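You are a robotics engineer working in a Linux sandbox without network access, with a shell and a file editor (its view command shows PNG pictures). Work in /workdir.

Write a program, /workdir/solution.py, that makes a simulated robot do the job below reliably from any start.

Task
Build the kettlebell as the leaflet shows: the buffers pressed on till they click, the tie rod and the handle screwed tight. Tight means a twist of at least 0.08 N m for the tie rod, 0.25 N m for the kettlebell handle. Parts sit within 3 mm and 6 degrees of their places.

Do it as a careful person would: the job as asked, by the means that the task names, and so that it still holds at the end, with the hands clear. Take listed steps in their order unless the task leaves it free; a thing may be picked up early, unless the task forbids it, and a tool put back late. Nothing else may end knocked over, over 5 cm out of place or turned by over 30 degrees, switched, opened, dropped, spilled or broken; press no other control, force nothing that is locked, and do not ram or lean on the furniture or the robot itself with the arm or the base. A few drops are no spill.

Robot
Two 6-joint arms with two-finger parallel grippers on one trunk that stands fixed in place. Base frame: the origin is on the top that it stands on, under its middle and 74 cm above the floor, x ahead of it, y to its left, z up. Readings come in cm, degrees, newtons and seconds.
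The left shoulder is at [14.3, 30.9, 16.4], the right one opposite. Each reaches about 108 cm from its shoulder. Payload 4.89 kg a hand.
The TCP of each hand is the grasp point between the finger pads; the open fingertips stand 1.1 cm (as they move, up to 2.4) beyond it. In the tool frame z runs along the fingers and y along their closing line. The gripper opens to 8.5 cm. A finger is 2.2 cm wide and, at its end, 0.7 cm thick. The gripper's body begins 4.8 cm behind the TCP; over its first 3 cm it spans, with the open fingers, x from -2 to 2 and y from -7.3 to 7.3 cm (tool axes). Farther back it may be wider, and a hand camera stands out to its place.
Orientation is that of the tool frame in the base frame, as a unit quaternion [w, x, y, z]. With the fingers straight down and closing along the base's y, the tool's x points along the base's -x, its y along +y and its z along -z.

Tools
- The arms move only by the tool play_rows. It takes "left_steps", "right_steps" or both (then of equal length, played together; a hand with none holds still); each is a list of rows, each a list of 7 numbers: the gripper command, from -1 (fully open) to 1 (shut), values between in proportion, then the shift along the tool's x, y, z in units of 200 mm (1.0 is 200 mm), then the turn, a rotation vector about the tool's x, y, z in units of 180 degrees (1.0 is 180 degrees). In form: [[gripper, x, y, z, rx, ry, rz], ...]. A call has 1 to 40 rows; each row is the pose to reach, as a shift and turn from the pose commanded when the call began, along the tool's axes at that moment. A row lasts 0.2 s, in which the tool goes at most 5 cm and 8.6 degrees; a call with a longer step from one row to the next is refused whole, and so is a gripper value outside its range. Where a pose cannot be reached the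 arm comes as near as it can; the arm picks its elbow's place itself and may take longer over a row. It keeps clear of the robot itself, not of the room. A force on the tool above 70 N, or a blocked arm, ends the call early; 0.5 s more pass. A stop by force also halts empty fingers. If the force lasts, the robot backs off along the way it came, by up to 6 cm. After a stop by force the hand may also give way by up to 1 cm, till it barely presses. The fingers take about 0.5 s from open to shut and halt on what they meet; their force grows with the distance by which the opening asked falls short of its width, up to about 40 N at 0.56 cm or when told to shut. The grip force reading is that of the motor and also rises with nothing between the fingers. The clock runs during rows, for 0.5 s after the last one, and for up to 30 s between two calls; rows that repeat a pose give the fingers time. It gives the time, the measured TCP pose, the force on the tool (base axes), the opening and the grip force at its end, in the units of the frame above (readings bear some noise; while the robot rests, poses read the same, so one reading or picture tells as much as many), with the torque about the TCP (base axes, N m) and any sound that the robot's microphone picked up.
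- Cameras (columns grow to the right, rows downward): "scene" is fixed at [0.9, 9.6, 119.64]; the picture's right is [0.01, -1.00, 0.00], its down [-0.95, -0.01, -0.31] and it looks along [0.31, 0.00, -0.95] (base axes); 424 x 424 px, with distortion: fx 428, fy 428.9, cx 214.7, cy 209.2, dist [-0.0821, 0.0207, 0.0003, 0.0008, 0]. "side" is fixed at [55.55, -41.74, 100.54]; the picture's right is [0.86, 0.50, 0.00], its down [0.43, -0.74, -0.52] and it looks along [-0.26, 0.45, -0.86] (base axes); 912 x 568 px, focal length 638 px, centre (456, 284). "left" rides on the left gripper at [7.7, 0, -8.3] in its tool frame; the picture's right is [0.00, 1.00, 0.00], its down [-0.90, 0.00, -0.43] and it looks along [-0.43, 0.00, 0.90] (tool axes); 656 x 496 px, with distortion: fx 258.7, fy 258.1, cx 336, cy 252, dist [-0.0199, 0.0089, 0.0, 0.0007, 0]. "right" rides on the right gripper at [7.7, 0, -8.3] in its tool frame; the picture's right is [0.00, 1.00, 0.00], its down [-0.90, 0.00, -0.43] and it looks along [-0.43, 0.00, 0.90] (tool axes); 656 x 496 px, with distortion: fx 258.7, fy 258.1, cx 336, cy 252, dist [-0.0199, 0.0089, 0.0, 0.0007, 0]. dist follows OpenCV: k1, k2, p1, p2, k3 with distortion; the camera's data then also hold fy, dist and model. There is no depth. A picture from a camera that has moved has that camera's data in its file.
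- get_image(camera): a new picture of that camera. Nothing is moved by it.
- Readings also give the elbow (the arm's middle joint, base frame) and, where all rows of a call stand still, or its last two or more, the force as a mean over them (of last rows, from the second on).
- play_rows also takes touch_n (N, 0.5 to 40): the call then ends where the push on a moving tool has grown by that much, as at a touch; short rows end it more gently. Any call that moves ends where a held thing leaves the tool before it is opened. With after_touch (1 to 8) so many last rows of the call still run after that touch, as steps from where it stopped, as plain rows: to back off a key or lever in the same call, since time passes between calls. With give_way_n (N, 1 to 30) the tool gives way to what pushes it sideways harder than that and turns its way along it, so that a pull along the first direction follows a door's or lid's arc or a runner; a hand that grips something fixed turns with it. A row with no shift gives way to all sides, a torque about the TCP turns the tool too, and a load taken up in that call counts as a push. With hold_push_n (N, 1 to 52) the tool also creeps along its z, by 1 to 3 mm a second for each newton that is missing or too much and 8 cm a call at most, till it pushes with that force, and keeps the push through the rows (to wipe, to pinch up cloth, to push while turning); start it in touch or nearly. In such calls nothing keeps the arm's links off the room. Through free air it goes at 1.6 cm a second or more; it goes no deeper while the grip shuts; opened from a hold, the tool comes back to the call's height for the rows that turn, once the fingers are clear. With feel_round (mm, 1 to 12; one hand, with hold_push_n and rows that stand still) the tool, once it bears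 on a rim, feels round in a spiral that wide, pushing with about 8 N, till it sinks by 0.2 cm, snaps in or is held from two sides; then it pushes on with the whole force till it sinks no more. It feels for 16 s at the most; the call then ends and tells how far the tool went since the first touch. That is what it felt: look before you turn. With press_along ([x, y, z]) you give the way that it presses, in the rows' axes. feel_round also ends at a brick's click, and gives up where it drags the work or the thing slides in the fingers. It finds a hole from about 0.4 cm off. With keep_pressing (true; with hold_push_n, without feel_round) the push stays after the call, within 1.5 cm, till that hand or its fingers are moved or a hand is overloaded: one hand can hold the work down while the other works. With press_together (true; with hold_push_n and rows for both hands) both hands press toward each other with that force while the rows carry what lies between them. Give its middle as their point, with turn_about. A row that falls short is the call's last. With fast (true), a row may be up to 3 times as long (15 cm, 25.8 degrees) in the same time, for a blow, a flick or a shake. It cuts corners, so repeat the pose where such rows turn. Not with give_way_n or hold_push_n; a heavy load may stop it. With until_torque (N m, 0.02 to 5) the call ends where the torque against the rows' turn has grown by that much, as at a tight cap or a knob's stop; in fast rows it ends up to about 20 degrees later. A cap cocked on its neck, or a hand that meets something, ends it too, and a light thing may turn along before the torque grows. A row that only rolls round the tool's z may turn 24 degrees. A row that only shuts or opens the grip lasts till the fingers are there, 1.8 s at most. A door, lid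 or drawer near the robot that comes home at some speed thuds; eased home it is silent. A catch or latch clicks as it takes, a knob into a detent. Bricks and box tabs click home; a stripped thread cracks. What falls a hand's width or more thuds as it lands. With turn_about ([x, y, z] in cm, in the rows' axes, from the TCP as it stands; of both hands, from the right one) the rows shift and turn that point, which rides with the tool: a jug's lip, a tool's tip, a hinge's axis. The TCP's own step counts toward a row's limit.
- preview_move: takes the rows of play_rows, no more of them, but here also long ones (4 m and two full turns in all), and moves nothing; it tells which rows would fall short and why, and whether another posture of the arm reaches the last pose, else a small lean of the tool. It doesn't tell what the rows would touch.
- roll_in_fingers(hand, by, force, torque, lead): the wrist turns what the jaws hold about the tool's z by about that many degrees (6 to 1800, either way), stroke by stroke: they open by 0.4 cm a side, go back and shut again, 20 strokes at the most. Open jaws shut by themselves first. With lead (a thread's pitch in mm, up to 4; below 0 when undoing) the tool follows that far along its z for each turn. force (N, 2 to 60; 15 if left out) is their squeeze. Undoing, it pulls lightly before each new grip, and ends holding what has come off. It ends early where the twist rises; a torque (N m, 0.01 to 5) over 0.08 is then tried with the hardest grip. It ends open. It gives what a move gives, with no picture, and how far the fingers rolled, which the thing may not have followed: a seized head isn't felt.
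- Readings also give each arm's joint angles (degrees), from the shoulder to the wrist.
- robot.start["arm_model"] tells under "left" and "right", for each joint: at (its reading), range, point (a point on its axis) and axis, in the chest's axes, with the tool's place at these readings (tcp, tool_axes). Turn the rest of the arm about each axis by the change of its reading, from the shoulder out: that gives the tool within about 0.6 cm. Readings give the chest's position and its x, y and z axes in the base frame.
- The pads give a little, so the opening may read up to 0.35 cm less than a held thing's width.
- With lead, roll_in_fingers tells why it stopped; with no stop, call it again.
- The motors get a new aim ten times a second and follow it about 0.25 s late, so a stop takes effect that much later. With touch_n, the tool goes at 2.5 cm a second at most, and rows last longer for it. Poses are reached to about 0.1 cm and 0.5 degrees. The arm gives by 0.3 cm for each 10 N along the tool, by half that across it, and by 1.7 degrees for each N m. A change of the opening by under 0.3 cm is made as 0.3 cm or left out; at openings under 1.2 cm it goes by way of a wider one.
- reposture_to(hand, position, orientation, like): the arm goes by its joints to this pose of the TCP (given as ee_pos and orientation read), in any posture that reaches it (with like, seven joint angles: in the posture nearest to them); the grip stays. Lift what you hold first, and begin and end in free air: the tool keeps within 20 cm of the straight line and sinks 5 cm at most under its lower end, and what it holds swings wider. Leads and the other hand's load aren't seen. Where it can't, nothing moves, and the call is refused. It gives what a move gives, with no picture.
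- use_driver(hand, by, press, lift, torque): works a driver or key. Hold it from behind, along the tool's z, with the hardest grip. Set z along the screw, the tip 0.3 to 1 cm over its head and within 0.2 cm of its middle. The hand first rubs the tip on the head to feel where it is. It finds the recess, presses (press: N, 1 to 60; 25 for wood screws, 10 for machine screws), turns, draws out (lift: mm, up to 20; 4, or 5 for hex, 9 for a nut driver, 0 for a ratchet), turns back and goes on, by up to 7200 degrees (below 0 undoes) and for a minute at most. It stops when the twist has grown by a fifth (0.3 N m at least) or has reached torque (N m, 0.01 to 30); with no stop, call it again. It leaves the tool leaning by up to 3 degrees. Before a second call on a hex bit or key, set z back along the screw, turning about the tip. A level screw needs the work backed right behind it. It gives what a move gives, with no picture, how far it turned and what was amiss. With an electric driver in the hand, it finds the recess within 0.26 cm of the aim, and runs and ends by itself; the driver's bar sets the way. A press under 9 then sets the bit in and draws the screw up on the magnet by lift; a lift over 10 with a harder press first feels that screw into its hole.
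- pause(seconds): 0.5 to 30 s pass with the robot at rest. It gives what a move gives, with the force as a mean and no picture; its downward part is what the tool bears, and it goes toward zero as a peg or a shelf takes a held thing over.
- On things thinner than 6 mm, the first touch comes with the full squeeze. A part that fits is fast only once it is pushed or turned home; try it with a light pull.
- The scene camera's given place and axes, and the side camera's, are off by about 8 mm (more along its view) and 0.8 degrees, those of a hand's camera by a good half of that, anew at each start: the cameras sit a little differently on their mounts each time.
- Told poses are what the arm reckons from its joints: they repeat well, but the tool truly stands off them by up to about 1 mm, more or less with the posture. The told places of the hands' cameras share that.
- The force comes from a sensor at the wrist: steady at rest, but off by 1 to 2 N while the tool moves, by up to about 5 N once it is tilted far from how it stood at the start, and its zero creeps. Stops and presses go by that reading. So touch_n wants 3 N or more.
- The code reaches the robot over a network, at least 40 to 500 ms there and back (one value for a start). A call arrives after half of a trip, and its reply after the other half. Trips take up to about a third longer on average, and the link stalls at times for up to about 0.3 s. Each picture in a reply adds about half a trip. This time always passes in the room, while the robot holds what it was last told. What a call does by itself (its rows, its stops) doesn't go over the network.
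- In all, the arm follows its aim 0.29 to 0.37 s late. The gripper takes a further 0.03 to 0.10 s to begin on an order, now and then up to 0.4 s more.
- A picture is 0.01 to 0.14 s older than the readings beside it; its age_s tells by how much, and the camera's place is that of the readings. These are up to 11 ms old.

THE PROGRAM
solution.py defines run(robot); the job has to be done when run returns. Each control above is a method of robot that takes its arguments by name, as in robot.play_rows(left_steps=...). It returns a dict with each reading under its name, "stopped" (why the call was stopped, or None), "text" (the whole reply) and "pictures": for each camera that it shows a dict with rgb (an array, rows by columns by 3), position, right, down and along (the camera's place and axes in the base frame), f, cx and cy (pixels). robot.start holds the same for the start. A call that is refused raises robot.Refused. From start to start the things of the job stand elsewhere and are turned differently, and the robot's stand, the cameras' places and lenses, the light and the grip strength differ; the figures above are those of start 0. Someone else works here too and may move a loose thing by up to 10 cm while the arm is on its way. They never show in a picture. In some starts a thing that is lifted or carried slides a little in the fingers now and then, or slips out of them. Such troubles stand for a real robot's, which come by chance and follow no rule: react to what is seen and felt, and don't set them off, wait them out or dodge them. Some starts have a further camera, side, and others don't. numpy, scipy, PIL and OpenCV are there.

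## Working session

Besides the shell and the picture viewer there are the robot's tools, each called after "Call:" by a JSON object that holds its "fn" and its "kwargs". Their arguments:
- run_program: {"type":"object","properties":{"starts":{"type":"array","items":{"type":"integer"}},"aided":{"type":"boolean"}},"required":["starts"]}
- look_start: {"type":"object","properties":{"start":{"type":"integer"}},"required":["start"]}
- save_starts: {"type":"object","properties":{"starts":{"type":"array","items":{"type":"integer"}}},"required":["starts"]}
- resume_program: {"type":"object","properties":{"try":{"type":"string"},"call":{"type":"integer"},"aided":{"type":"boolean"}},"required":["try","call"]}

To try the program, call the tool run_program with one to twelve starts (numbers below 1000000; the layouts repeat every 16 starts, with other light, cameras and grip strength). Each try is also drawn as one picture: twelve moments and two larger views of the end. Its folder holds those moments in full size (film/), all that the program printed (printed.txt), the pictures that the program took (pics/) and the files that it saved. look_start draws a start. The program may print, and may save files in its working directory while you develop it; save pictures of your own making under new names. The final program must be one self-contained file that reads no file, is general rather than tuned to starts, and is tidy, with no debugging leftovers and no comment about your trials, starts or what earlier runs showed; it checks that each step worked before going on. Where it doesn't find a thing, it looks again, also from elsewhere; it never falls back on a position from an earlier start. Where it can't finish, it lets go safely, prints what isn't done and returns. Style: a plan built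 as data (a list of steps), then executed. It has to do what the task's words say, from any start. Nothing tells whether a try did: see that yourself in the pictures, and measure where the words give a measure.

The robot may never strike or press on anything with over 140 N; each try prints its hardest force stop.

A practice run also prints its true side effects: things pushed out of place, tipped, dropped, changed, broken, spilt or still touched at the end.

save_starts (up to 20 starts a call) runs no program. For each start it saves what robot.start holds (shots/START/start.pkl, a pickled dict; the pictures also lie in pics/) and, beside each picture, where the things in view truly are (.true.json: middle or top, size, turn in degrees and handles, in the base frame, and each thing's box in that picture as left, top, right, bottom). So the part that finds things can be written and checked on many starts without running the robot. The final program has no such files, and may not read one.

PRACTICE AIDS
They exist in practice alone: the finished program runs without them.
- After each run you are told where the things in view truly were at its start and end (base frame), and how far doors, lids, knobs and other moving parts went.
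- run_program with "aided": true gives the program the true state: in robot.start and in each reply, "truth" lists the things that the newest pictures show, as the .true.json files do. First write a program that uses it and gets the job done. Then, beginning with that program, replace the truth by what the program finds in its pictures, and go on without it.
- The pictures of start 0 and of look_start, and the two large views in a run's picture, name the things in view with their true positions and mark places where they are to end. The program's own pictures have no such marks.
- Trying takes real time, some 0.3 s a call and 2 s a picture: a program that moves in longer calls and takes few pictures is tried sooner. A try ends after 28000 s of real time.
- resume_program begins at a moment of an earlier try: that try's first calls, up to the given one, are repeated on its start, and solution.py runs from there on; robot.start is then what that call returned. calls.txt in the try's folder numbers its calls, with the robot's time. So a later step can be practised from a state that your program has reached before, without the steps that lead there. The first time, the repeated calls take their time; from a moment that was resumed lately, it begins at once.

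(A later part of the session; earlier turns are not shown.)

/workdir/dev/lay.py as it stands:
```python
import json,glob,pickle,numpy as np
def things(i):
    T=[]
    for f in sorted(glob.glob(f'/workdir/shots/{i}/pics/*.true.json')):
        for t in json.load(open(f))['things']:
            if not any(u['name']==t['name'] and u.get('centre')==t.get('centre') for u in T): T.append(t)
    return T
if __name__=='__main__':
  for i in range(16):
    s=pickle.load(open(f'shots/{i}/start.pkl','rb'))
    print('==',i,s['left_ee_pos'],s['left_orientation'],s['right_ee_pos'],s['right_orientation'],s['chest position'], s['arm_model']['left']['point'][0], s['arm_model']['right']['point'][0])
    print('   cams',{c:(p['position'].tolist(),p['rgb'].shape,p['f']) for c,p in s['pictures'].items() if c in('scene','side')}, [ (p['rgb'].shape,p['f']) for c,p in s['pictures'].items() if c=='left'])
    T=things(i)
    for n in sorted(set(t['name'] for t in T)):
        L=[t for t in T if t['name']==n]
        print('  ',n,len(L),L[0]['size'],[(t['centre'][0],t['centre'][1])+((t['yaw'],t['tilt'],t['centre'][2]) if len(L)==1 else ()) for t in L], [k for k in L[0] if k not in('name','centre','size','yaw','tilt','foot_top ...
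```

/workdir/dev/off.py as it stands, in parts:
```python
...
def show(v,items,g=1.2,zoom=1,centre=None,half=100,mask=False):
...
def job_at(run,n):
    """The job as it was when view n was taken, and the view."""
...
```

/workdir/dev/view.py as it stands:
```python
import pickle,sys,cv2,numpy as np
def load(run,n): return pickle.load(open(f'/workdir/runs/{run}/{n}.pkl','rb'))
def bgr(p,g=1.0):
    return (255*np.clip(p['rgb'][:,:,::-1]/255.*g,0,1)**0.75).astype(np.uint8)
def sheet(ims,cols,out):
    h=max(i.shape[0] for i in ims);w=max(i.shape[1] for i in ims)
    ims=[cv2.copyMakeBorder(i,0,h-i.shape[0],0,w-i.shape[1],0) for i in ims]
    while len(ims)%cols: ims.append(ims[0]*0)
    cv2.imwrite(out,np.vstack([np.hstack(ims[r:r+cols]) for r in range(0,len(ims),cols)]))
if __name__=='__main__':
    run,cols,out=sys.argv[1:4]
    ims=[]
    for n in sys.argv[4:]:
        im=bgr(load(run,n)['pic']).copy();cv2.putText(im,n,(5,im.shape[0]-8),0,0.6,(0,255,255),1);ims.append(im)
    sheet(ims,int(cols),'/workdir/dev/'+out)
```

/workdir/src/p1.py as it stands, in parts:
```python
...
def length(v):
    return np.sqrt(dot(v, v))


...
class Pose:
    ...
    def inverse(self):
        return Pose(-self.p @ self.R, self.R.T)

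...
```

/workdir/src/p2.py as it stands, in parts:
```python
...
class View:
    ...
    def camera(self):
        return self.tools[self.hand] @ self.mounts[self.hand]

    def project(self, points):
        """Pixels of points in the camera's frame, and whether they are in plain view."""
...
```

Call:
{"fn": "run_program", "kwargs": {"starts": [9]}}

```text
start 9: the program ran to its end; ended at 1966 s after 731 calls; force stops 0; side effects: none; picture: runs/018_start9/film.png
truly, at the start (base frame, cm): kettlebell base middle [34.1, -0.5, 3.3], turned -167.0 degrees; weight carrier middle [39.1, 20.4, 2.8], turned -95.0 degrees; steel weight middle [30.2, 32.9, 3.8], turned -140.0 degrees; steel weight middle [40.8, 43.4, 3.8], turned -20.0 degrees; steel weight middle [44.4, 35.1, 3.8], turned 68.0 degrees; steel weight middle [10.0, 16.4, 3.8], turned 54.0 degrees; steel weight middle [25.4, 40.7, 3.8], turned -52.0 degrees; steel weight middle [19.1, 10.7, 3.8], turned 179.0 degrees; top shell middle [41.5, -25.0, 5.0], turned -90.0 degrees; rubber buffer middle [47.8, 9.7, 0.6], turned -66.0 degrees; rubber buffer middle [37.9, -13.5, 0.6], turned -59.0 degrees; rubber buffer middle [14.1, -30.4, 0.6], turned 32.0 degrees; rubber buffer middle [28.9, 15.8, 0.6], turned -42.0 degrees; rubber buffer middle [20.3, -3.7, 0.6], turned 93.0 degrees; rubber buffer middle [24.6, -24.1, 0.6], turned -7.0 degrees; tie rod middle [30.5, -13.5, 8.2], turned -90.0 degrees
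truly, at the end (base frame, cm): kettlebell base middle [34.1, -0.5, 3.3], turned -167.0 degrees; weight carrier middle [34.1, -0.5, 5.2], turned -108.0 degrees; steel weight middle [31.4, 2.5, 6.2], turned -172.0 degrees; steel weight middle [30.1, -1.4, 6.2], turned -143.0 degrees; steel weight middle [49.1, 31.9, 1.7], turned 57.0 degrees; steel weight middle [35.4, 3.4, 6.2], turned 112.0 degrees; steel weight middle [32.9, -4.4, 6.2], turned -71.0 degrees; steel weight middle [38.2, 0.3, 6.2], turned 102.0 degrees; top shell middle [41.5, -25.0, 5.0], turned -90.0 degrees; rubber buffer middle [47.8, 9.7, 0.6], turned -66.0 degrees; rubber buffer middle [37.9, -13.5, 0.6], turned -59.0 degrees; rubber buffer middle [14.1, -30.4, 0.6], turned 32.0 degrees; rubber buffer middle [28.9, 15.8, 0.6], turned -42.0 degrees; rubber buffer middle [20.3, -3.7, 0.6], turned 93.0 degrees; rubber buffer middle [24.6, -24.1, 0.6], turned -7.0 degrees; tie rod middle [30.5, -13.5, 8.2], turned -90.0 degrees
Trying again: stopped in row 6 (left hand): the held thing left the tool; the commanded pose is now the measured one
Trying again: no weight is in sight
Trying again: no weight is in sight
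Trying again: no weight is in sight
Trying again: no weight is in sight
Trying again: no weight is in sight
Trying again: no weight is in sight
Trying again: no weight is in sight
Stopped: no weight is in sight. Not done: put weight 6 into the carrier; press buffer 1 on its weight; press buffer 2 on its weight; press buffer 3 on its weight; press buffer 4 on its weight; press buffer 5 on its weight; press buffer 6 on its weight; screw in the tie rod; put on the top shell; start the handle on the thread; screw the handle tight
calls 731 cpu 592
```

```bash
cd /workdir && awk '/===== insert_carrier/{p=1} /===== insert_weight \(1/{p=0} p' runs/018_start9/log.txt | cut -c1-190; grep -n "left the tool" runs/018_start9/log.txt | cut -c1-200
```

```text
===== insert_carrier () call 88
> bring carrier [0.  0.  2.4] range(0, 360, 60)
  > choose_grip [carrier<[39.15 20.36  0.  ] yaw 25.5 lean 0.0>]
    = [carrier<[39.15 20.36  0.  ] yaw 25.5 lean 0.0>, left, <[-0.   -0.    5.67] yaw -135.0 lean 180.0>]  (0.0s)
  > pick carrier<[39.15 20.36  0.  ] yaw 25.5 lean 0.0> left <[-0.   -0.    5.67] yaw -135.0 lean 180.0>
    #89 t291 L 2r  [44.37 15.96 27.97] y79.9 l0.1 w5.04 F[ 0.7 -0.4 -0.1] T[ 0.02  0.09 -0.03]  
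    > travel left <[39.15 20.36 16.67] yaw -109.5 lean 180.0> [<[39.15 20.36 12.27] yaw -109.5 lean 180.0>, <[39.15 20.36  8.97] yaw -109.5 lean 180.0>, <[39.15 20.36  5.67] yaw -109.5 lean 
      #90 t293 L 4r  [39.18 20.4  16.65] y70.5 l0.3 w5.04 F[ 0.4  0.5 -0.8] T[-0.09  0.06  0.  ]  
    #91 LOOK v38 left
    > refind v38 carrier<[39.15 20.36  0.  ] yaw 25.5 lean 0.0>
      adjust x[-0.   -0.02  0.    0.    0.    0.07] sup 0.90 n[210 197]
      =  carrier<[39.15 20.33  0.  ] yaw 25.6 lean 0.0> (0.0s)
    #92 t294 L 2r  [39.14 20.3  16.64] y70.6 l0.3 w5.04 F[ 0.1  0.4 -1.3] T[-0.06  0.02  0.  ]  
    #93 t300 L 7r {'touch_n': 5} [39.14 20.3   5.66] y70.6 l0.1 w5.04 F[-1.1  0.4 -0.1] T[-0.07 -0.17 -0.01]  
    #94 LOOK v39 left
    > refind v39 carrier<[39.15 20.33  0.  ] yaw 25.6 lean 0.0>
      adjust x[-0.01 -0.03  0.    0.    0.    0.11] sup 0.81 n[187 158]
      =  carrier<[39.14 20.31  0.  ] yaw 25.7 lean 0.0> (0.0s)
    #95 t301 L 2r  [39.13 20.3   5.67] y70.6 l0.2 w2.6 F[-0.7  0.6 -0.1] T[-0.13 -0.12 -0.03]  
    #96 t303 L 6r  [39.14 20.3  16.65] y70.6 l0.1 w2.6 F[ 0.2  0.1 -2.1] T[-0.03  0.01 -0.02]  
  > travel left <[38.35  6.21 17.07] yaw -122.0 lean 179.8> [<[34.11 -0.57 17.07] yaw -122.0 lean 179.8>, <[34.11 -0.57  8.07] yaw -122.0 lean 179.8>]
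    #97 t305 R 5r  [ 53.07 -15.59  41.35] y169.6 l0.3 w8.51 F[-0.2  0.1 -0.4] T[-0.02 -0.03 -0.02]  
    #98 t307 L 5r  [38.33  6.2  17.05] y57.9 l0.3 w2.6 F[ 0.7  0.5 -2.3] T[-0.1   0.12 -0.03]  
  #99 LOOK v40 left
  > refind_base [v40]
    adjust x[ 0.02 -0.01  0.    0.    0.   -0.28] sup 0.92 n[115 113]
    =  <[34.14 -0.58  0.  ] yaw 12.8 lean 0.0> (0.0s)
  > measure_grip left [v40]
    adjust x[-0.03 -0.02  0.05  0.06  0.03 -0.02] sup 0.88 n[161 149]
    adjust x[-0.03 -0.02  0.05  0.07  0.03 -0.02] sup 0.88 n[161 148]
    =  carrier<[-0.05 -0.01  5.72] yaw -135.1 lean 179.8> (0.1s)
  #100 t308 L 3r  [34.1  -0.56 17.07] y58.0 l0.3 w2.6 F[ 0.7  0.2 -2.2] T[-0.04  0.13 -0.01]  
  = [left, <[34.14 -0.58  2.4 ] yaw 12.8 lean 0.0>]  (0.4s)
> lower left <[34.14 -0.58  2.4 ] yaw 12.8 lean 0.0> 6 0.35
  #101 t310 L 4r  [34.08 -0.61 10.9 ] y58.0 l0.3 w2.6 F[-0.4 -0.3 -1.5] T[ 0.01 -0.05  0.01]  
  #102 LOOK v41 left
  > measure_grip left [v41]
    adjust x[ 0.01 -0.   -0.02 -0.07 -0.14  0.01] sup 0.87 n[162 148]
    adjust x[ 0.01 -0.   -0.02 -0.06 -0.15  0.01] sup 0.87 n[162 148]
    =  carrier<[-0.05 -0.01  5.7 ] yaw -135.1 lean 179.7> (0.1s)
  #103 t312 L 2r  [34.08 -0.61 10.92] y58.0 l0.3 w2.6 F[-0.3 -0.2 -1.6] T[ 0.   -0.04  0.01]  
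  #104 t314 L 11r {'touch_n': 6} [34.09 -0.64  8.09] y57.5 l0.3 w2.6 F[-0.5  1.3  0.5] T[-0.16 -0.03  0.  ] stopped in row 10 (left hand): the force on the tool changed by as muc 
  =  height -0.01 (0.1s)
> let_go left [0.  0.  2.4]
  #105 t316 L 2r  [34.09 -0.64  8.08] y57.5 l0.3 w4.05 F[ 0.1  0.3 -0.7] T[-0.06  0.01  0.  ]  
  #106 t317 L 4r  [34.07 -0.52 15.08] y57.5 l0.3 w4.05 F[-0.9  0.4 -0.6] T[-0.06 -0.12 -0.02]  
===== insert_weight (0,) call 106
> bring weight [4.1 0.  2.4] [-90, 90] f
  > choose_grip [weight<[40.81 43.4   0.  ] yaw 0.0 lean 0.0>, weight<[19.21 10.58  0.  ] yaw 0.0 lean 0.0>, weight<[ 9.97 16.22  0.  ] yaw 0.0 lean 0.0>, weight<[44.42 35.01  0.  ] yaw 0.0 
    = [weight<[19.21 10.58  0.  ] yaw 0.0 lean 0.0>, right, <[-0.  -0.   7.7] yaw -0.0 lean 180.0>]  (0.4s)
  > pick weight<[19.21 10.58  0.  ] yaw 0.0 lean 0.0> right <[-0.  -0.   7.7] yaw -0.0 lean 180.0>
    #107 t319 R 2r  [ 53.05 -15.52  41.35] y169.6 l0.3 w5.59 F[-0.1 -0.2 -0.3] T[ 0.03 -0.02 -0.02]  
    > travel right <[19.21 10.58 18.7 ] yaw -0.0 lean 180.0> [<[19.21 10.58 14.3 ] yaw -0.0 lean 180.0>, <[19.21 10.58 11.  ] yaw -0.0 lean 180.0>, <[19.21 10.58  7.7 ] yaw -0.0 lean 180.0>]
      #108 t322 L 11r  [51.93 -0.01 57.76] y67.7 l27.6 w4.0 F[-0.1  1.1 -1.9] T[-0.29 -0.13 -0.1 ]  
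      #109 t325 L 12r  [ 46.09   3.33 100.39] y60.2 l90.0 w4.05 F[ 2.6  1.  -3.3] T[-0.31 -0.44 -0.39]  
      #110 t329 R 13r  [19.13 10.58 18.67] y180.0 l0.5 w5.59 F[ 0.5  0.1 -0.1] T[0.   0.07 0.  ]  
    #111 LOOK v42 right
    > refind v42 weight<[19.21 10.58  0.  ] yaw 0.0 lean 0.0>
      adjust x[-0.1  -0.02  0.    0.    0.    0.  ] sup 0.70 n[65 51]
      =  weight<[19.11 10.56  0.  ] yaw 0.0 lean 0.0> (0.0s)
    #112 t330 R 2r  [19.07 10.59 18.67] y180.0 l0.5 w5.59 F[ 0.6  0.  -0.4] T[ 0.01  0.08 -0.01]  
    #113 t335 R 7r {'touch_n': 5} [19.04 10.51  7.72] y180.0 l0.5 w5.59 F[-0.1 -0.3  0.8] T[ 0.05 -0.02  0.  ]  
    #114 LOOK v43 right
    > refind v43 weight<[19.11 10.56  0.  ] yaw 0.0 lean 0.0>
      adjust x[-0.07  0.02  0.    0.    0.    0.  ] sup 0.65 n[67 49]
      =  weight<[19.03 10.58  0.  ] yaw 0.0 lean 0.0> (0.0s)
    #115 t337 R 2r  [19.05 10.53  7.76] y180.0 l0.4 w3.4 F[0.6 0.9 1.4] T[ 0.01  0.07 -0.01]  
    #116 t339 R 6r  [19.09 10.53 18.67] y180.0 l0.5 w3.4 F[-0.1  0.  -5.1] T[ 0.01 -0.03 -0.02]  
  > travel right <[37.71  2.26 20.76] yaw -77.2 lean 179.6> [<[38.15  0.31 20.76] yaw -77.2 lean 179.6>, <[38.15  0.31 10.16] yaw -77.2 lean 179.6>]
    #117 t342 R 11r  [37.68  2.22 20.79] y102.8 l0.4 w3.4 F[ 0.  -0.5 -5.5] T[ 0.07  0.   -0.01]  
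  #118 LOOK v44 right
  > refind_base [v44]
    adjust x[-0.05 -0.05  0.    0.    0.   -0.57] sup 0.95 n[241 236]
    =  <[34.08 -0.63  0.  ] yaw 12.2 lean 0.0> (0.0s)
  adjust x[ 0.01 -0.01  0.    0.    0.    0.  ] sup 0.91 n[135 130]
  > measure_grip right [v44]
    adjust x[ 0.03 -0.01 -0.04 -0.03  0.04  0.  ] sup 0.75 n[56 48]
    adjust x[ 0.03 -0.01 -0.05 -0.04  0.02  0.  ] sup 0.75 n[56 48]
    =  weight<[ 0.07 -0.03  7.72] yaw 0.0 lean 179.6> (0.0s)
  #119 t344 R 2r  [38.07  0.24 20.69] y102.3 l0.4 w3.4 F[ 0.2 -0.2 -4.4] T[ 0.05  0.03 -0.01]  
  = [right, <[38.1   0.22  2.4 ] yaw -77.8 lean 0.0>]  (0.6s)
> lower right <[38.1   0.22  2.4 ] yaw -77.8 lean 0.0> 6 0.45
  #120 t345 R 2r  [38.14  0.24 18.72] y102.3 l0.3 w3.4 F[-0.2 -0.2 -4.5] T[ 0.04 -0.03 -0.02]  
  #121 LOOK v45 right
  > measure_grip right [v45]
    adjust x[ 0.   -0.   -0.01 -0.05 -0.09  0.  ] sup 0.75 n[55 47]
    adjust x[ 0.   -0.   -0.01 -0.06 -0.1   0.  ] sup 0.75 n[55 47]
    =  weight<[ 0.06 -0.02  7.71] yaw 0.0 lean 179.7> (0.0s)
  #122 t346 R 2r  [38.14  0.25 18.73] y102.3 l0.4 w3.4 F[ 0.2 -0.5 -5. ] T[ 0.07  0.02 -0.02]  
  #123 t349 R 12r {'touch_n': 6} [38.15  0.28 14.03] y102.3 l0.3 w3.4 F[ 0.1 -0.3 -4.4] T[0.05 0.02 0.  ]  
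  #124 t352 R 13r {'touch_n': 6} [38.12  0.29 10.14] y102.3 l0.4 w3.4 F[ 0.5 -0.2 -1.8] T[ 0.03  0.03 -0.01] stopped in row 12 (right hand): the force on the tool changed by as mu 
  =  height 0.03 (0.1s)
> let_go right [4.1 0.  2.4]
  #125 t354 R 2r  [38.12  0.29 10.14] y102.3 l0.4 w4.05 F[ 0.1 -0.1  1. ] T[0.02 0.   0.  ]  
  #126 t355 R 4r  [38.12  0.23 17.17] y102.3 l0.4 w4.05 F[ 0.4 -0.7 -0.4] T[ 0.1   0.06 -0.02]  
376:    #154 t410 L 6r  [44.44 34.93 18.7 ] y44.7 l0.1 w0.0 F[-0.1  0.6 -1. ] T[-0.08 -0.01 -0.01] stopped in row 6 (left hand): the held thing left the tool; the comman ['heard: thud']
377:    ! Setback stopped in row 6 (left hand): the held thing left the tool; the commanded pose is now the measured one
378:  ! Setback stopped in row 6 (left hand): the held thing left the tool; the commanded pose is now the measured one
```

```bash
cd /workdir && sed -n 366,376p runs/018_start9/log.txt | cut -c1-190; grep -E "^=====|=  weight<\[ *-?0\.|= +height" runs/018_start9/log.txt | cut -c1-120; grep -n -E "heard" runs/018_start9/log.txt | cut -c1-100; sed -n 152,156p runs/018_start9/calls.txt | cut -c1-300; ls runs/018_start9 | grep -v "^v"
```

```text
    > refind v50 weight<[44.42 35.01  0.  ] yaw 0.0 lean 0.0>
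      adjust x[ 0.02 -0.02  0.    0.    0.    0.  ] sup 0.71 n[64 51]
      =  weight<[44.44 34.99  0.  ] yaw 0.0 lean 0.0> (0.0s)
    #150 t400 L 2r  [44.41 34.97 18.77] y45.2 l0.2 w5.63 F[ 0.6  0.1 -0.6] T[-0.03  0.07 -0.01]  
    #151 t406 L 7r {'touch_n': 5} [44.48 34.98  7.72] y44.7 l0.0 w5.63 F[0.1 0.8 0. ] T[-0.1   0.03 -0.01]  
    #152 LOOK v51 left
    > refind v51 weight<[44.44 34.99  0.  ] yaw 0.0 lean 0.0>
      adjust x[-0.03  0.    0.    0.    0.    0.  ] sup 0.72 n[66 53]
      =  weight<[44.41 35.    0.  ] yaw 0.0 lean 0.0> (0.0s)
    #153 t408 L 2r  [44.45 34.99  7.75] y44.7 l0.1 w3.4 F[-0.4  0.6 -0.1] T[-0.08  0.   -0.01]  
    #154 t410 L 6r  [44.44 34.93 18.7 ] y44.7 l0.1 w0.0 F[-0.1  0.6 -1. ] T[-0.08 -0.01 -0.01] stopped in row 6 (left hand): the held thing left the tool; the comman ['heard: thud']
===== survey () call 0
===== insert_carrier () call 88
  =  height -0.01 (0.1s)
===== insert_weight (0,) call 106
    =  weight<[ 0.07 -0.03  7.72] yaw 0.0 lean 179.6> (0.0s)
    =  weight<[ 0.06 -0.02  7.71] yaw 0.0 lean 179.7> (0.0s)
  =  height 0.03 (0.1s)
===== insert_weight (1,) call 126
    =  weight<[ 0.03 -0.01  7.72] yaw -75.2 lean 179.3> (0.0s)
    =  weight<[ 0.02 -0.01  7.73] yaw -75.2 lean 179.3> (0.0s)
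  =  height 0.02 (0.1s)
===== insert_weight (2,) call 145
    =  weight<[-0.01 -0.03  7.72] yaw -105.1 lean 179.8> (0.0s)
    =  weight<[ 0.01 -0.01  7.69] yaw -105.1 lean 179.8> (0.0s)
  =  height 0.02 (0.1s)
===== insert_weight (3,) call 244
    =  weight<[-0.   -0.02  7.72] yaw -135.0 lean 179.7> (0.0s)
    =  weight<[ 0.02 -0.02  7.67] yaw -135.0 lean 179.4> (0.0s)
  =  height 0.12 (0.1s)
===== insert_weight (4,) call 262
    =  weight<[-0.02  0.02  7.85] yaw -0.2 lean 178.2> (0.0s)
    =  weight<[-0.05  0.04  7.88] yaw -0.2 lean 178.2> (0.0s)
  =  height -0.09 (0.1s)
===== insert_weight (5,) call 282
376:    #154 t410 L 6r  [44.44 34.93 18.7 ] y44.7 l0.1 w0.0 F[-0.1  0.6 -1. ] T[-0.08 -0.01 -0.01] s
152 405.9 s get_image
153 408.0 s play_rows
154 410.0 s play_rows
155 411.6 s play_rows
156 413.0 s play_rows
calls.txt
film
film.png
log.txt
pics
printed.txt
solution.py
state0.pkl
state106.pkl
state126.pkl
state145.pkl
state244.pkl
state262.pkl
state282.pkl
state88.pkl
```

View /workdir/runs/018_start9/film.png

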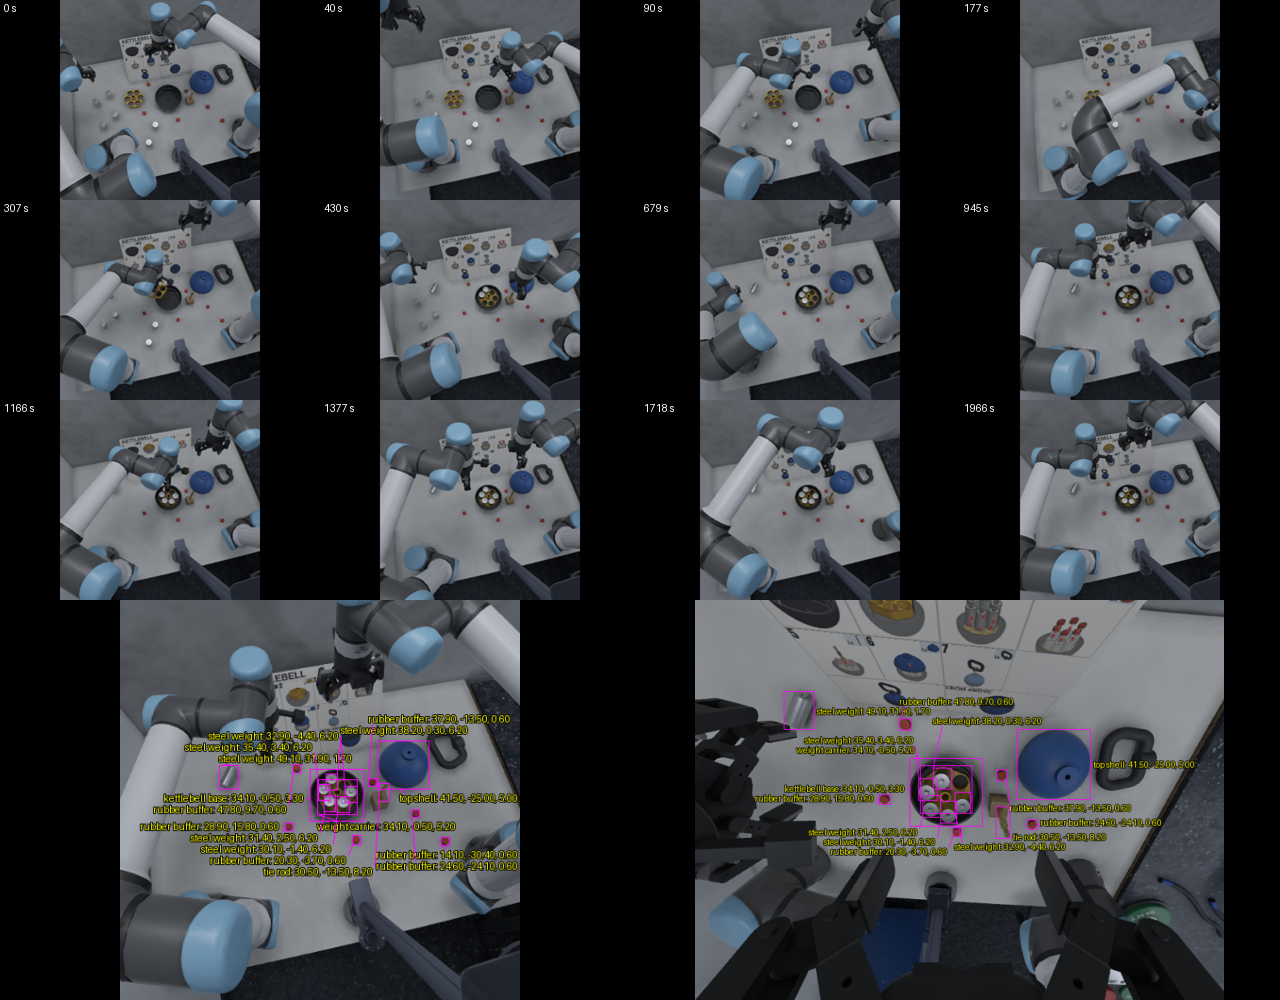

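```bash
cd /workdir && awk '/===== insert_carrier/{exit} 1' runs/018_start9/log.txt | grep -E "search|scan|missing|NoWay|adjust|looks_at" | cut -c1-220; sed -n '377,470p' runs/018_start9/log.txt | grep -E "search|scan|missing|NoWay|adjust|looks_at|survey" | cut -c1-200
```

```text
search base [34.1 -0.9]0.43 [ 43.1 -39.6]0.24
  adjust x[ 0.03  0.33  0.    0.    0.    0.52  0.55 -0.   -0.26  0.02  0.03  0.1 ] sup 0.98 n[1238 1222]
  adjust x[ 0.05  0.01  0.    0.    0.    0.19  0.24  0.11 -0.3  -0.15 -0.57  0.04] sup 0.98 n[1238 1221]
search base [34.1 -0.6]0.64
> scan [v1, v2, v3, v4, v5, v6]
  search shell [ 41.4 -25.1]0.61 [ 38.6 -22. ]0.22
  search carrier [39.1 20.3]0.68 [39.5 24.5]0.29 [38.6 16. ]0.28 [42.9 22.1]0.26
  search handle [ 45.1 -46.7]0.57 [ 5.3 44.5]0.27 [25.8  1.5]0.21
  search tie rod [ 30.6 -13.6]0.64
  search buffer [ 14.1 -30.4]0.65 [20.4 -3.8]0.68 [ 24.6 -24.1]0.71 [28.9 15.7]0.71 [47.9  9.6]0.66
  search weight [44.4 35. ]0.67 [10.  16.2]0.63 [40.8 43.4]0.67 [25.3 40.7]0.68 [30.2 32.9]0.71 [19.1 10.6]0.64 [-1.4 -3.2]0.36 [-0.1  3.3]0.38 [11.4 44.9]0.37 [53.7 -9.1]0.28 [55.2 10.6]0.23 [ 4.3 -1.3]0.28
  =  missing [buffer] (13.7s)
> looks_at [16 36]
    ! NoWay the other arm cannot make way
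    ! NoWay the other arm cannot make way
> scan [v1, v2, v3, v4, v5, v6]
  search shell [ 41.4 -25.1]0.61 [ 38.6 -22. ]0.22
  search carrier [39.1 20.3]0.68 [39.5 24.5]0.30 [38.6 16. ]0.28 [42.9 22.1]0.27
  search handle [ 45.1 -46.7]0.57 [ 5.3 44.5]0.25 [25.8  1.5]0.21
  search tie rod [ 30.6 -13.6]0.64
  search buffer [28.9 15.8]0.72 [ 14.1 -30.4]0.65 [20.4 -3.8]0.66 [ 24.6 -24.1]0.71 [47.9  9.6]0.66
  search weight [44.4 35. ]0.67 [10.  16.2]0.61 [40.8 43.4]0.67 [25.4 40.6]0.67 [30.1 32.9]0.69 [19.2 10.6]0.62 [-1.4 -3.2]0.36 [-0.6  3.2]0.33 [53.7 -9.1]0.28 [11.2 44.9]0.32 [4.9 0.3]0.34 [55.2 10.6]0.23
  =  missing [buffer] (13.9s)
> looks_at [42 46]
> scan [v1, v2, v3, v4, v5, v6]
  search shell [ 41.4 -25.1]0.57 [ 38.6 -22. ]0.20
  search carrier [39.2 20.4]0.67 [39.5 24.5]0.30 [38.6 16. ]0.27 [42.9 22.1]0.27
  search handle [ 45.1 -46.7]0.55 [ 6.1 44.9]0.26 [ 3.1 41.4]0.27
  search tie rod [ 30.6 -13.6]0.59
  search buffer [29.  15.8]0.69 [20.4 -3.8]0.63 [47.9  9.6]0.68 [ 14.1 -30.4]0.57 [ 24.6 -24.1]0.61
  search weight [44.4 35. ]0.64 [10.  16.2]0.61 [25.4 40.6]0.65 [40.8 43.4]0.67 [19.2 10.6]0.61 [30.2 32.9]0.63 [-1.4 -3.2]0.36 [-0.6  3.2]0.33 [4.9 0.3]0.35 [55.3 10.7]0.24 [ 9.7 47.5]0.28
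  =  missing [buffer] (15.9s)
> looks_at [ 14 -28]
> scan [v1, v2, v3, v4, v5, v6]
  search shell [ 41.5 -25. ]0.58
  search carrier [39.2 20.4]0.65 [38.6 16. ]0.28 [39.5 24.5]0.29 [42.9 22.1]0.26
  search handle [ 45.2 -46.7]0.57 [ 3.  42.5]0.24 [26.5  2.5]0.22
  search tie rod [ 30.5 -13.5]0.53
  search buffer [29.  15.8]0.69 [20.4 -3.8]0.62 [ 14.1 -30.5]0.64 [47.9  9.6]0.68 [ 24.6 -24.2]0.71
  search weight [44.4 35. ]0.60 [10.  16.2]0.61 [40.8 43.4]0.65 [25.4 40.6]0.61 [19.2 10.6]0.59 [30.2 32.9]0.58 [ 4.3 -0.9]0.37 [-1.4 -3.2]0.41 [-0.6  3.2]0.33 [29.2 16.1]0.20 [ 11.3 -39.1]0.26 [55.3 10.7]0.24 [ 9.7 47.5
  =  missing [buffer] (18.5s)
> looks_at [10 12]
    ! NoWay there is no free way
    ! NoWay there is no free way
    ! NoWay there is no free way
> scan [v1, v2, v3, v4, v5, v6]
  search shell [ 41.5 -25. ]0.58
  search carrier [39.2 20.4]0.65 [38.6 16. ]0.28 [39.5 24.5]0.29 [42.9 22.1]0.26
  search handle [ 45.2 -46.7]0.57 [ 3.  42.5]0.24 [26.5  2.5]0.22
  search tie rod [ 30.5 -13.5]0.53
  search buffer [29.  15.8]0.69 [20.4 -3.8]0.62 [ 14.1 -30.5]0.64 [47.9  9.6]0.68 [ 24.6 -24.2]0.71
  search weight [44.4 35. ]0.60 [10.  16.2]0.61 [40.8 43.4]0.65 [25.4 40.6]0.61 [19.2 10.6]0.59 [30.2 32.9]0.58 [ 4.3 -0.9]0.37 [-1.4 -3.2]0.41 [-0.6  3.2]0.33 [29.2 16.1]0.20 [ 11.3 -39.1]0.26 [55.3 10.7]0.24 [ 9.7 47.5
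  =  missing [buffer] (18.0s)
> looks_at [ 44 -42]
> scan [v1, v2, v3, v4, v5, v6]
  search shell [ 41.4 -25. ]0.60
  search carrier [39.2 20.4]0.63 [38.6 16. ]0.29 [39.5 24.5]0.28 [42.9 22.1]0.26
  search handle [ 45.2 -46.7]0.60 [ 3.  42.5]0.24 [  2.8 -42.1]0.24
  search tie rod [ 30.5 -13.5]0.53
  search buffer [29.  15.8]0.69 [20.4 -3.8]0.62 [ 14.1 -30.5]0.63 [ 24.6 -24.2]0.69 [47.9  9.6]0.62
  search weight [44.4 35. ]0.58 [10.  16.2]0.61 [40.8 43.4]0.64 [25.4 40.6]0.59 [19.2 10.6]0.59 [30.2 32.9]0.58 [ 4.3 -0.7]0.36 [ 0.1 -3.5]0.31 [-0.6  3.2]0.33 [29.2 16.1]0.20 [ 14.  -31.1]0.21 [ 9.7 47.5]0.28 [  5.2 -55
  =  missing [buffer] (20.3s)
> looks_at [44 14]
> scan [v1, v2, v3, v4, v5, v6]
  search shell [ 41.4 -25. ]0.58
  search carrier [39.2 20.4]0.67 [38.9 16.1]0.28 [39.5 24.5]0.28 [42.9 22.1]0.27
  search handle [ 45.2 -46.7]0.60 [ 2.9 41.8]0.28 [13.4 39.7]0.20 [  2.8 -42.1]0.24
  search tie rod [ 30.5 -13.5]0.51
  search buffer [29.  15.8]0.74 [ 14.1 -30.5]0.63 [20.4 -3.8]0.61 [47.9  9.7]0.68 [ 24.6 -24.2]0.67
  search weight [44.4 35. ]0.62 [10.  16.2]0.62 [40.8 43.4]0.66 [19.2 10.6]0.62 [25.4 40.6]0.59 [30.2 32.9]0.61 [ 4.3 -0.8]0.36 [ 0.1 -3.5]0.31 [-0.6  3.2]0.37 [48.4 10. ]0.30 [ 14.  -31.1]0.21 [  5.2 -55.9]0.27 [  3.1 -
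  =  missing [buffer] (24.0s)
    > looks_at [44.44 34.93 18.7 ]
    > scan [v52, v53, v54] [30.44 20.93] [58.44 48.93]
      search buffer 
      search weight [41.  43.4]0.53 [30.3 32.8]0.69 [47.1 33.5]0.36 [52.4 20.9]0.26 [50. 32.]0.31
      =  missing [buffer, weight] (0.4s)
    > survey 
      search base [34.1 -0.6]0.65
      > scan [v55, v56, v57, v58, v59, v60]
        search shell [ 41.4 -25.1]0.63 [ 38.5 -21.9]0.20
        search handle [ 45.2 -46.7]0.57 [ 4.6 44.6]0.30 [25.5  0.1]0.37 [33.6  2. ]0.33
        search tie rod [ 30.6 -13.6]0.64
        search buffer [28.9 15.7]0.73 [ 14.1 -30.5]0.59 [20.4 -3.8]0.63 [ 24.6 -24.2]0.64 [48.   9.7]0.62
        search weight [25.4 40.6]0.68 [30.1 32.8]0.68 [40.8 43.4]0.63 [-1.1 -3.5]0.32 [11.6 44.6]0.28 [0.4 3.3]0.41 [ 13.7 -30.5]0.23 [ 9.5 47.7]0.34 [55.1 10.5]0.24
        =  missing [buffer, weight] (7.6s)
      > looks_at [16 36]
          ! NoWay the other arm cannot make way
          ! NoWay the other arm cannot make way
          ! NoWay the other arm cannot make way
      > scan [v55, v56, v57, v58, v59, v60]
        search shell [ 41.4 -25.1]0.63 [ 38.5 -21.9]0.20
        search handle [ 45.2 -46.7]0.57 [ 4.6 44.6]0.30 [25.5  0.1]0.37 [33.6  2. ]0.33
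        search tie rod [ 30.6 -13.6]0.64
        search buffer [28.9 15.7]0.73 [ 14.1 -30.5]0.59 [20.4 -3.8]0.63 [ 24.6 -24.2]0.64 [48.   9.7]0.62
        search weight [25.4 40.6]0.68 [30.1 32.8]0.68 [40.8 43.4]0.63 [-1.1 -3.5]0.32 [11.6 44.6]0.28 [0.4 3.3]0.41 [ 13.7 -30.5]0.23 [ 9.5 47.7]0.34 [55.1 10.5]0.24
        =  missing [buffer, weight] (7.7s)
      > looks_at [42 46]
```

```bash
cd /workdir/dev && cat > t14.py <<'EOF'
from off import *
ims=[]
for n in [52,53,54]+list(range(55,90)):
    job,v=job_at('018',n);c=np.array([49.1,31.9,1.7])
    if v.project(v.camera.inverse()@c)[1] and len(ims)<8: ims.append(show(v,[],centre=c,half=50,zoom=2.6))
sheet(ims,4,'a.png')
EOF
python3 t14.py
```

```text
(no output)
```

View /workdir/dev/a.png

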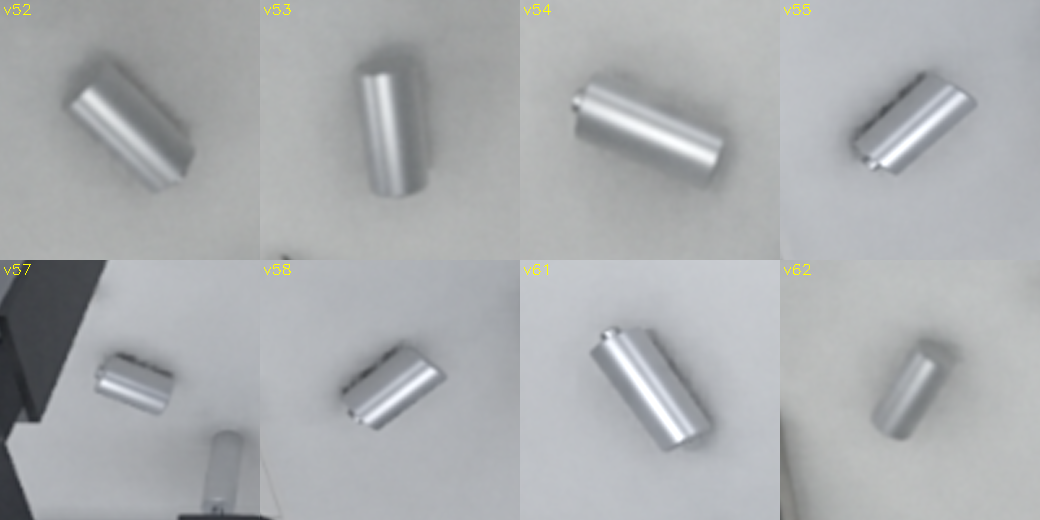

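```bash
cd /workdir/dev && cat > t14.py <<'EOF'
from off import *
ims=[];c=np.array([30.5,-13.5,9.5]);L=[]
for n in range(1,130):
    job,v=job_at('018',n)
    if v.project(v.camera.inverse()@np.array([c+6*Z,c-4*Z]))[1].all(): 
        px=v.project(v.camera.inverse()@np.array([c+6*Z,c-4*Z]))[0];L.append((length(px[0]-px[1]),n))
for _,n in sorted(L)[::-1][:3]:
    job,v=job_at('018',n);ims.append(show(v,[],centre=c,half=110,zoom=2))
sheet(ims,3,'a.png')
EOF
python3 t14.py
```

```text
(no output)
```

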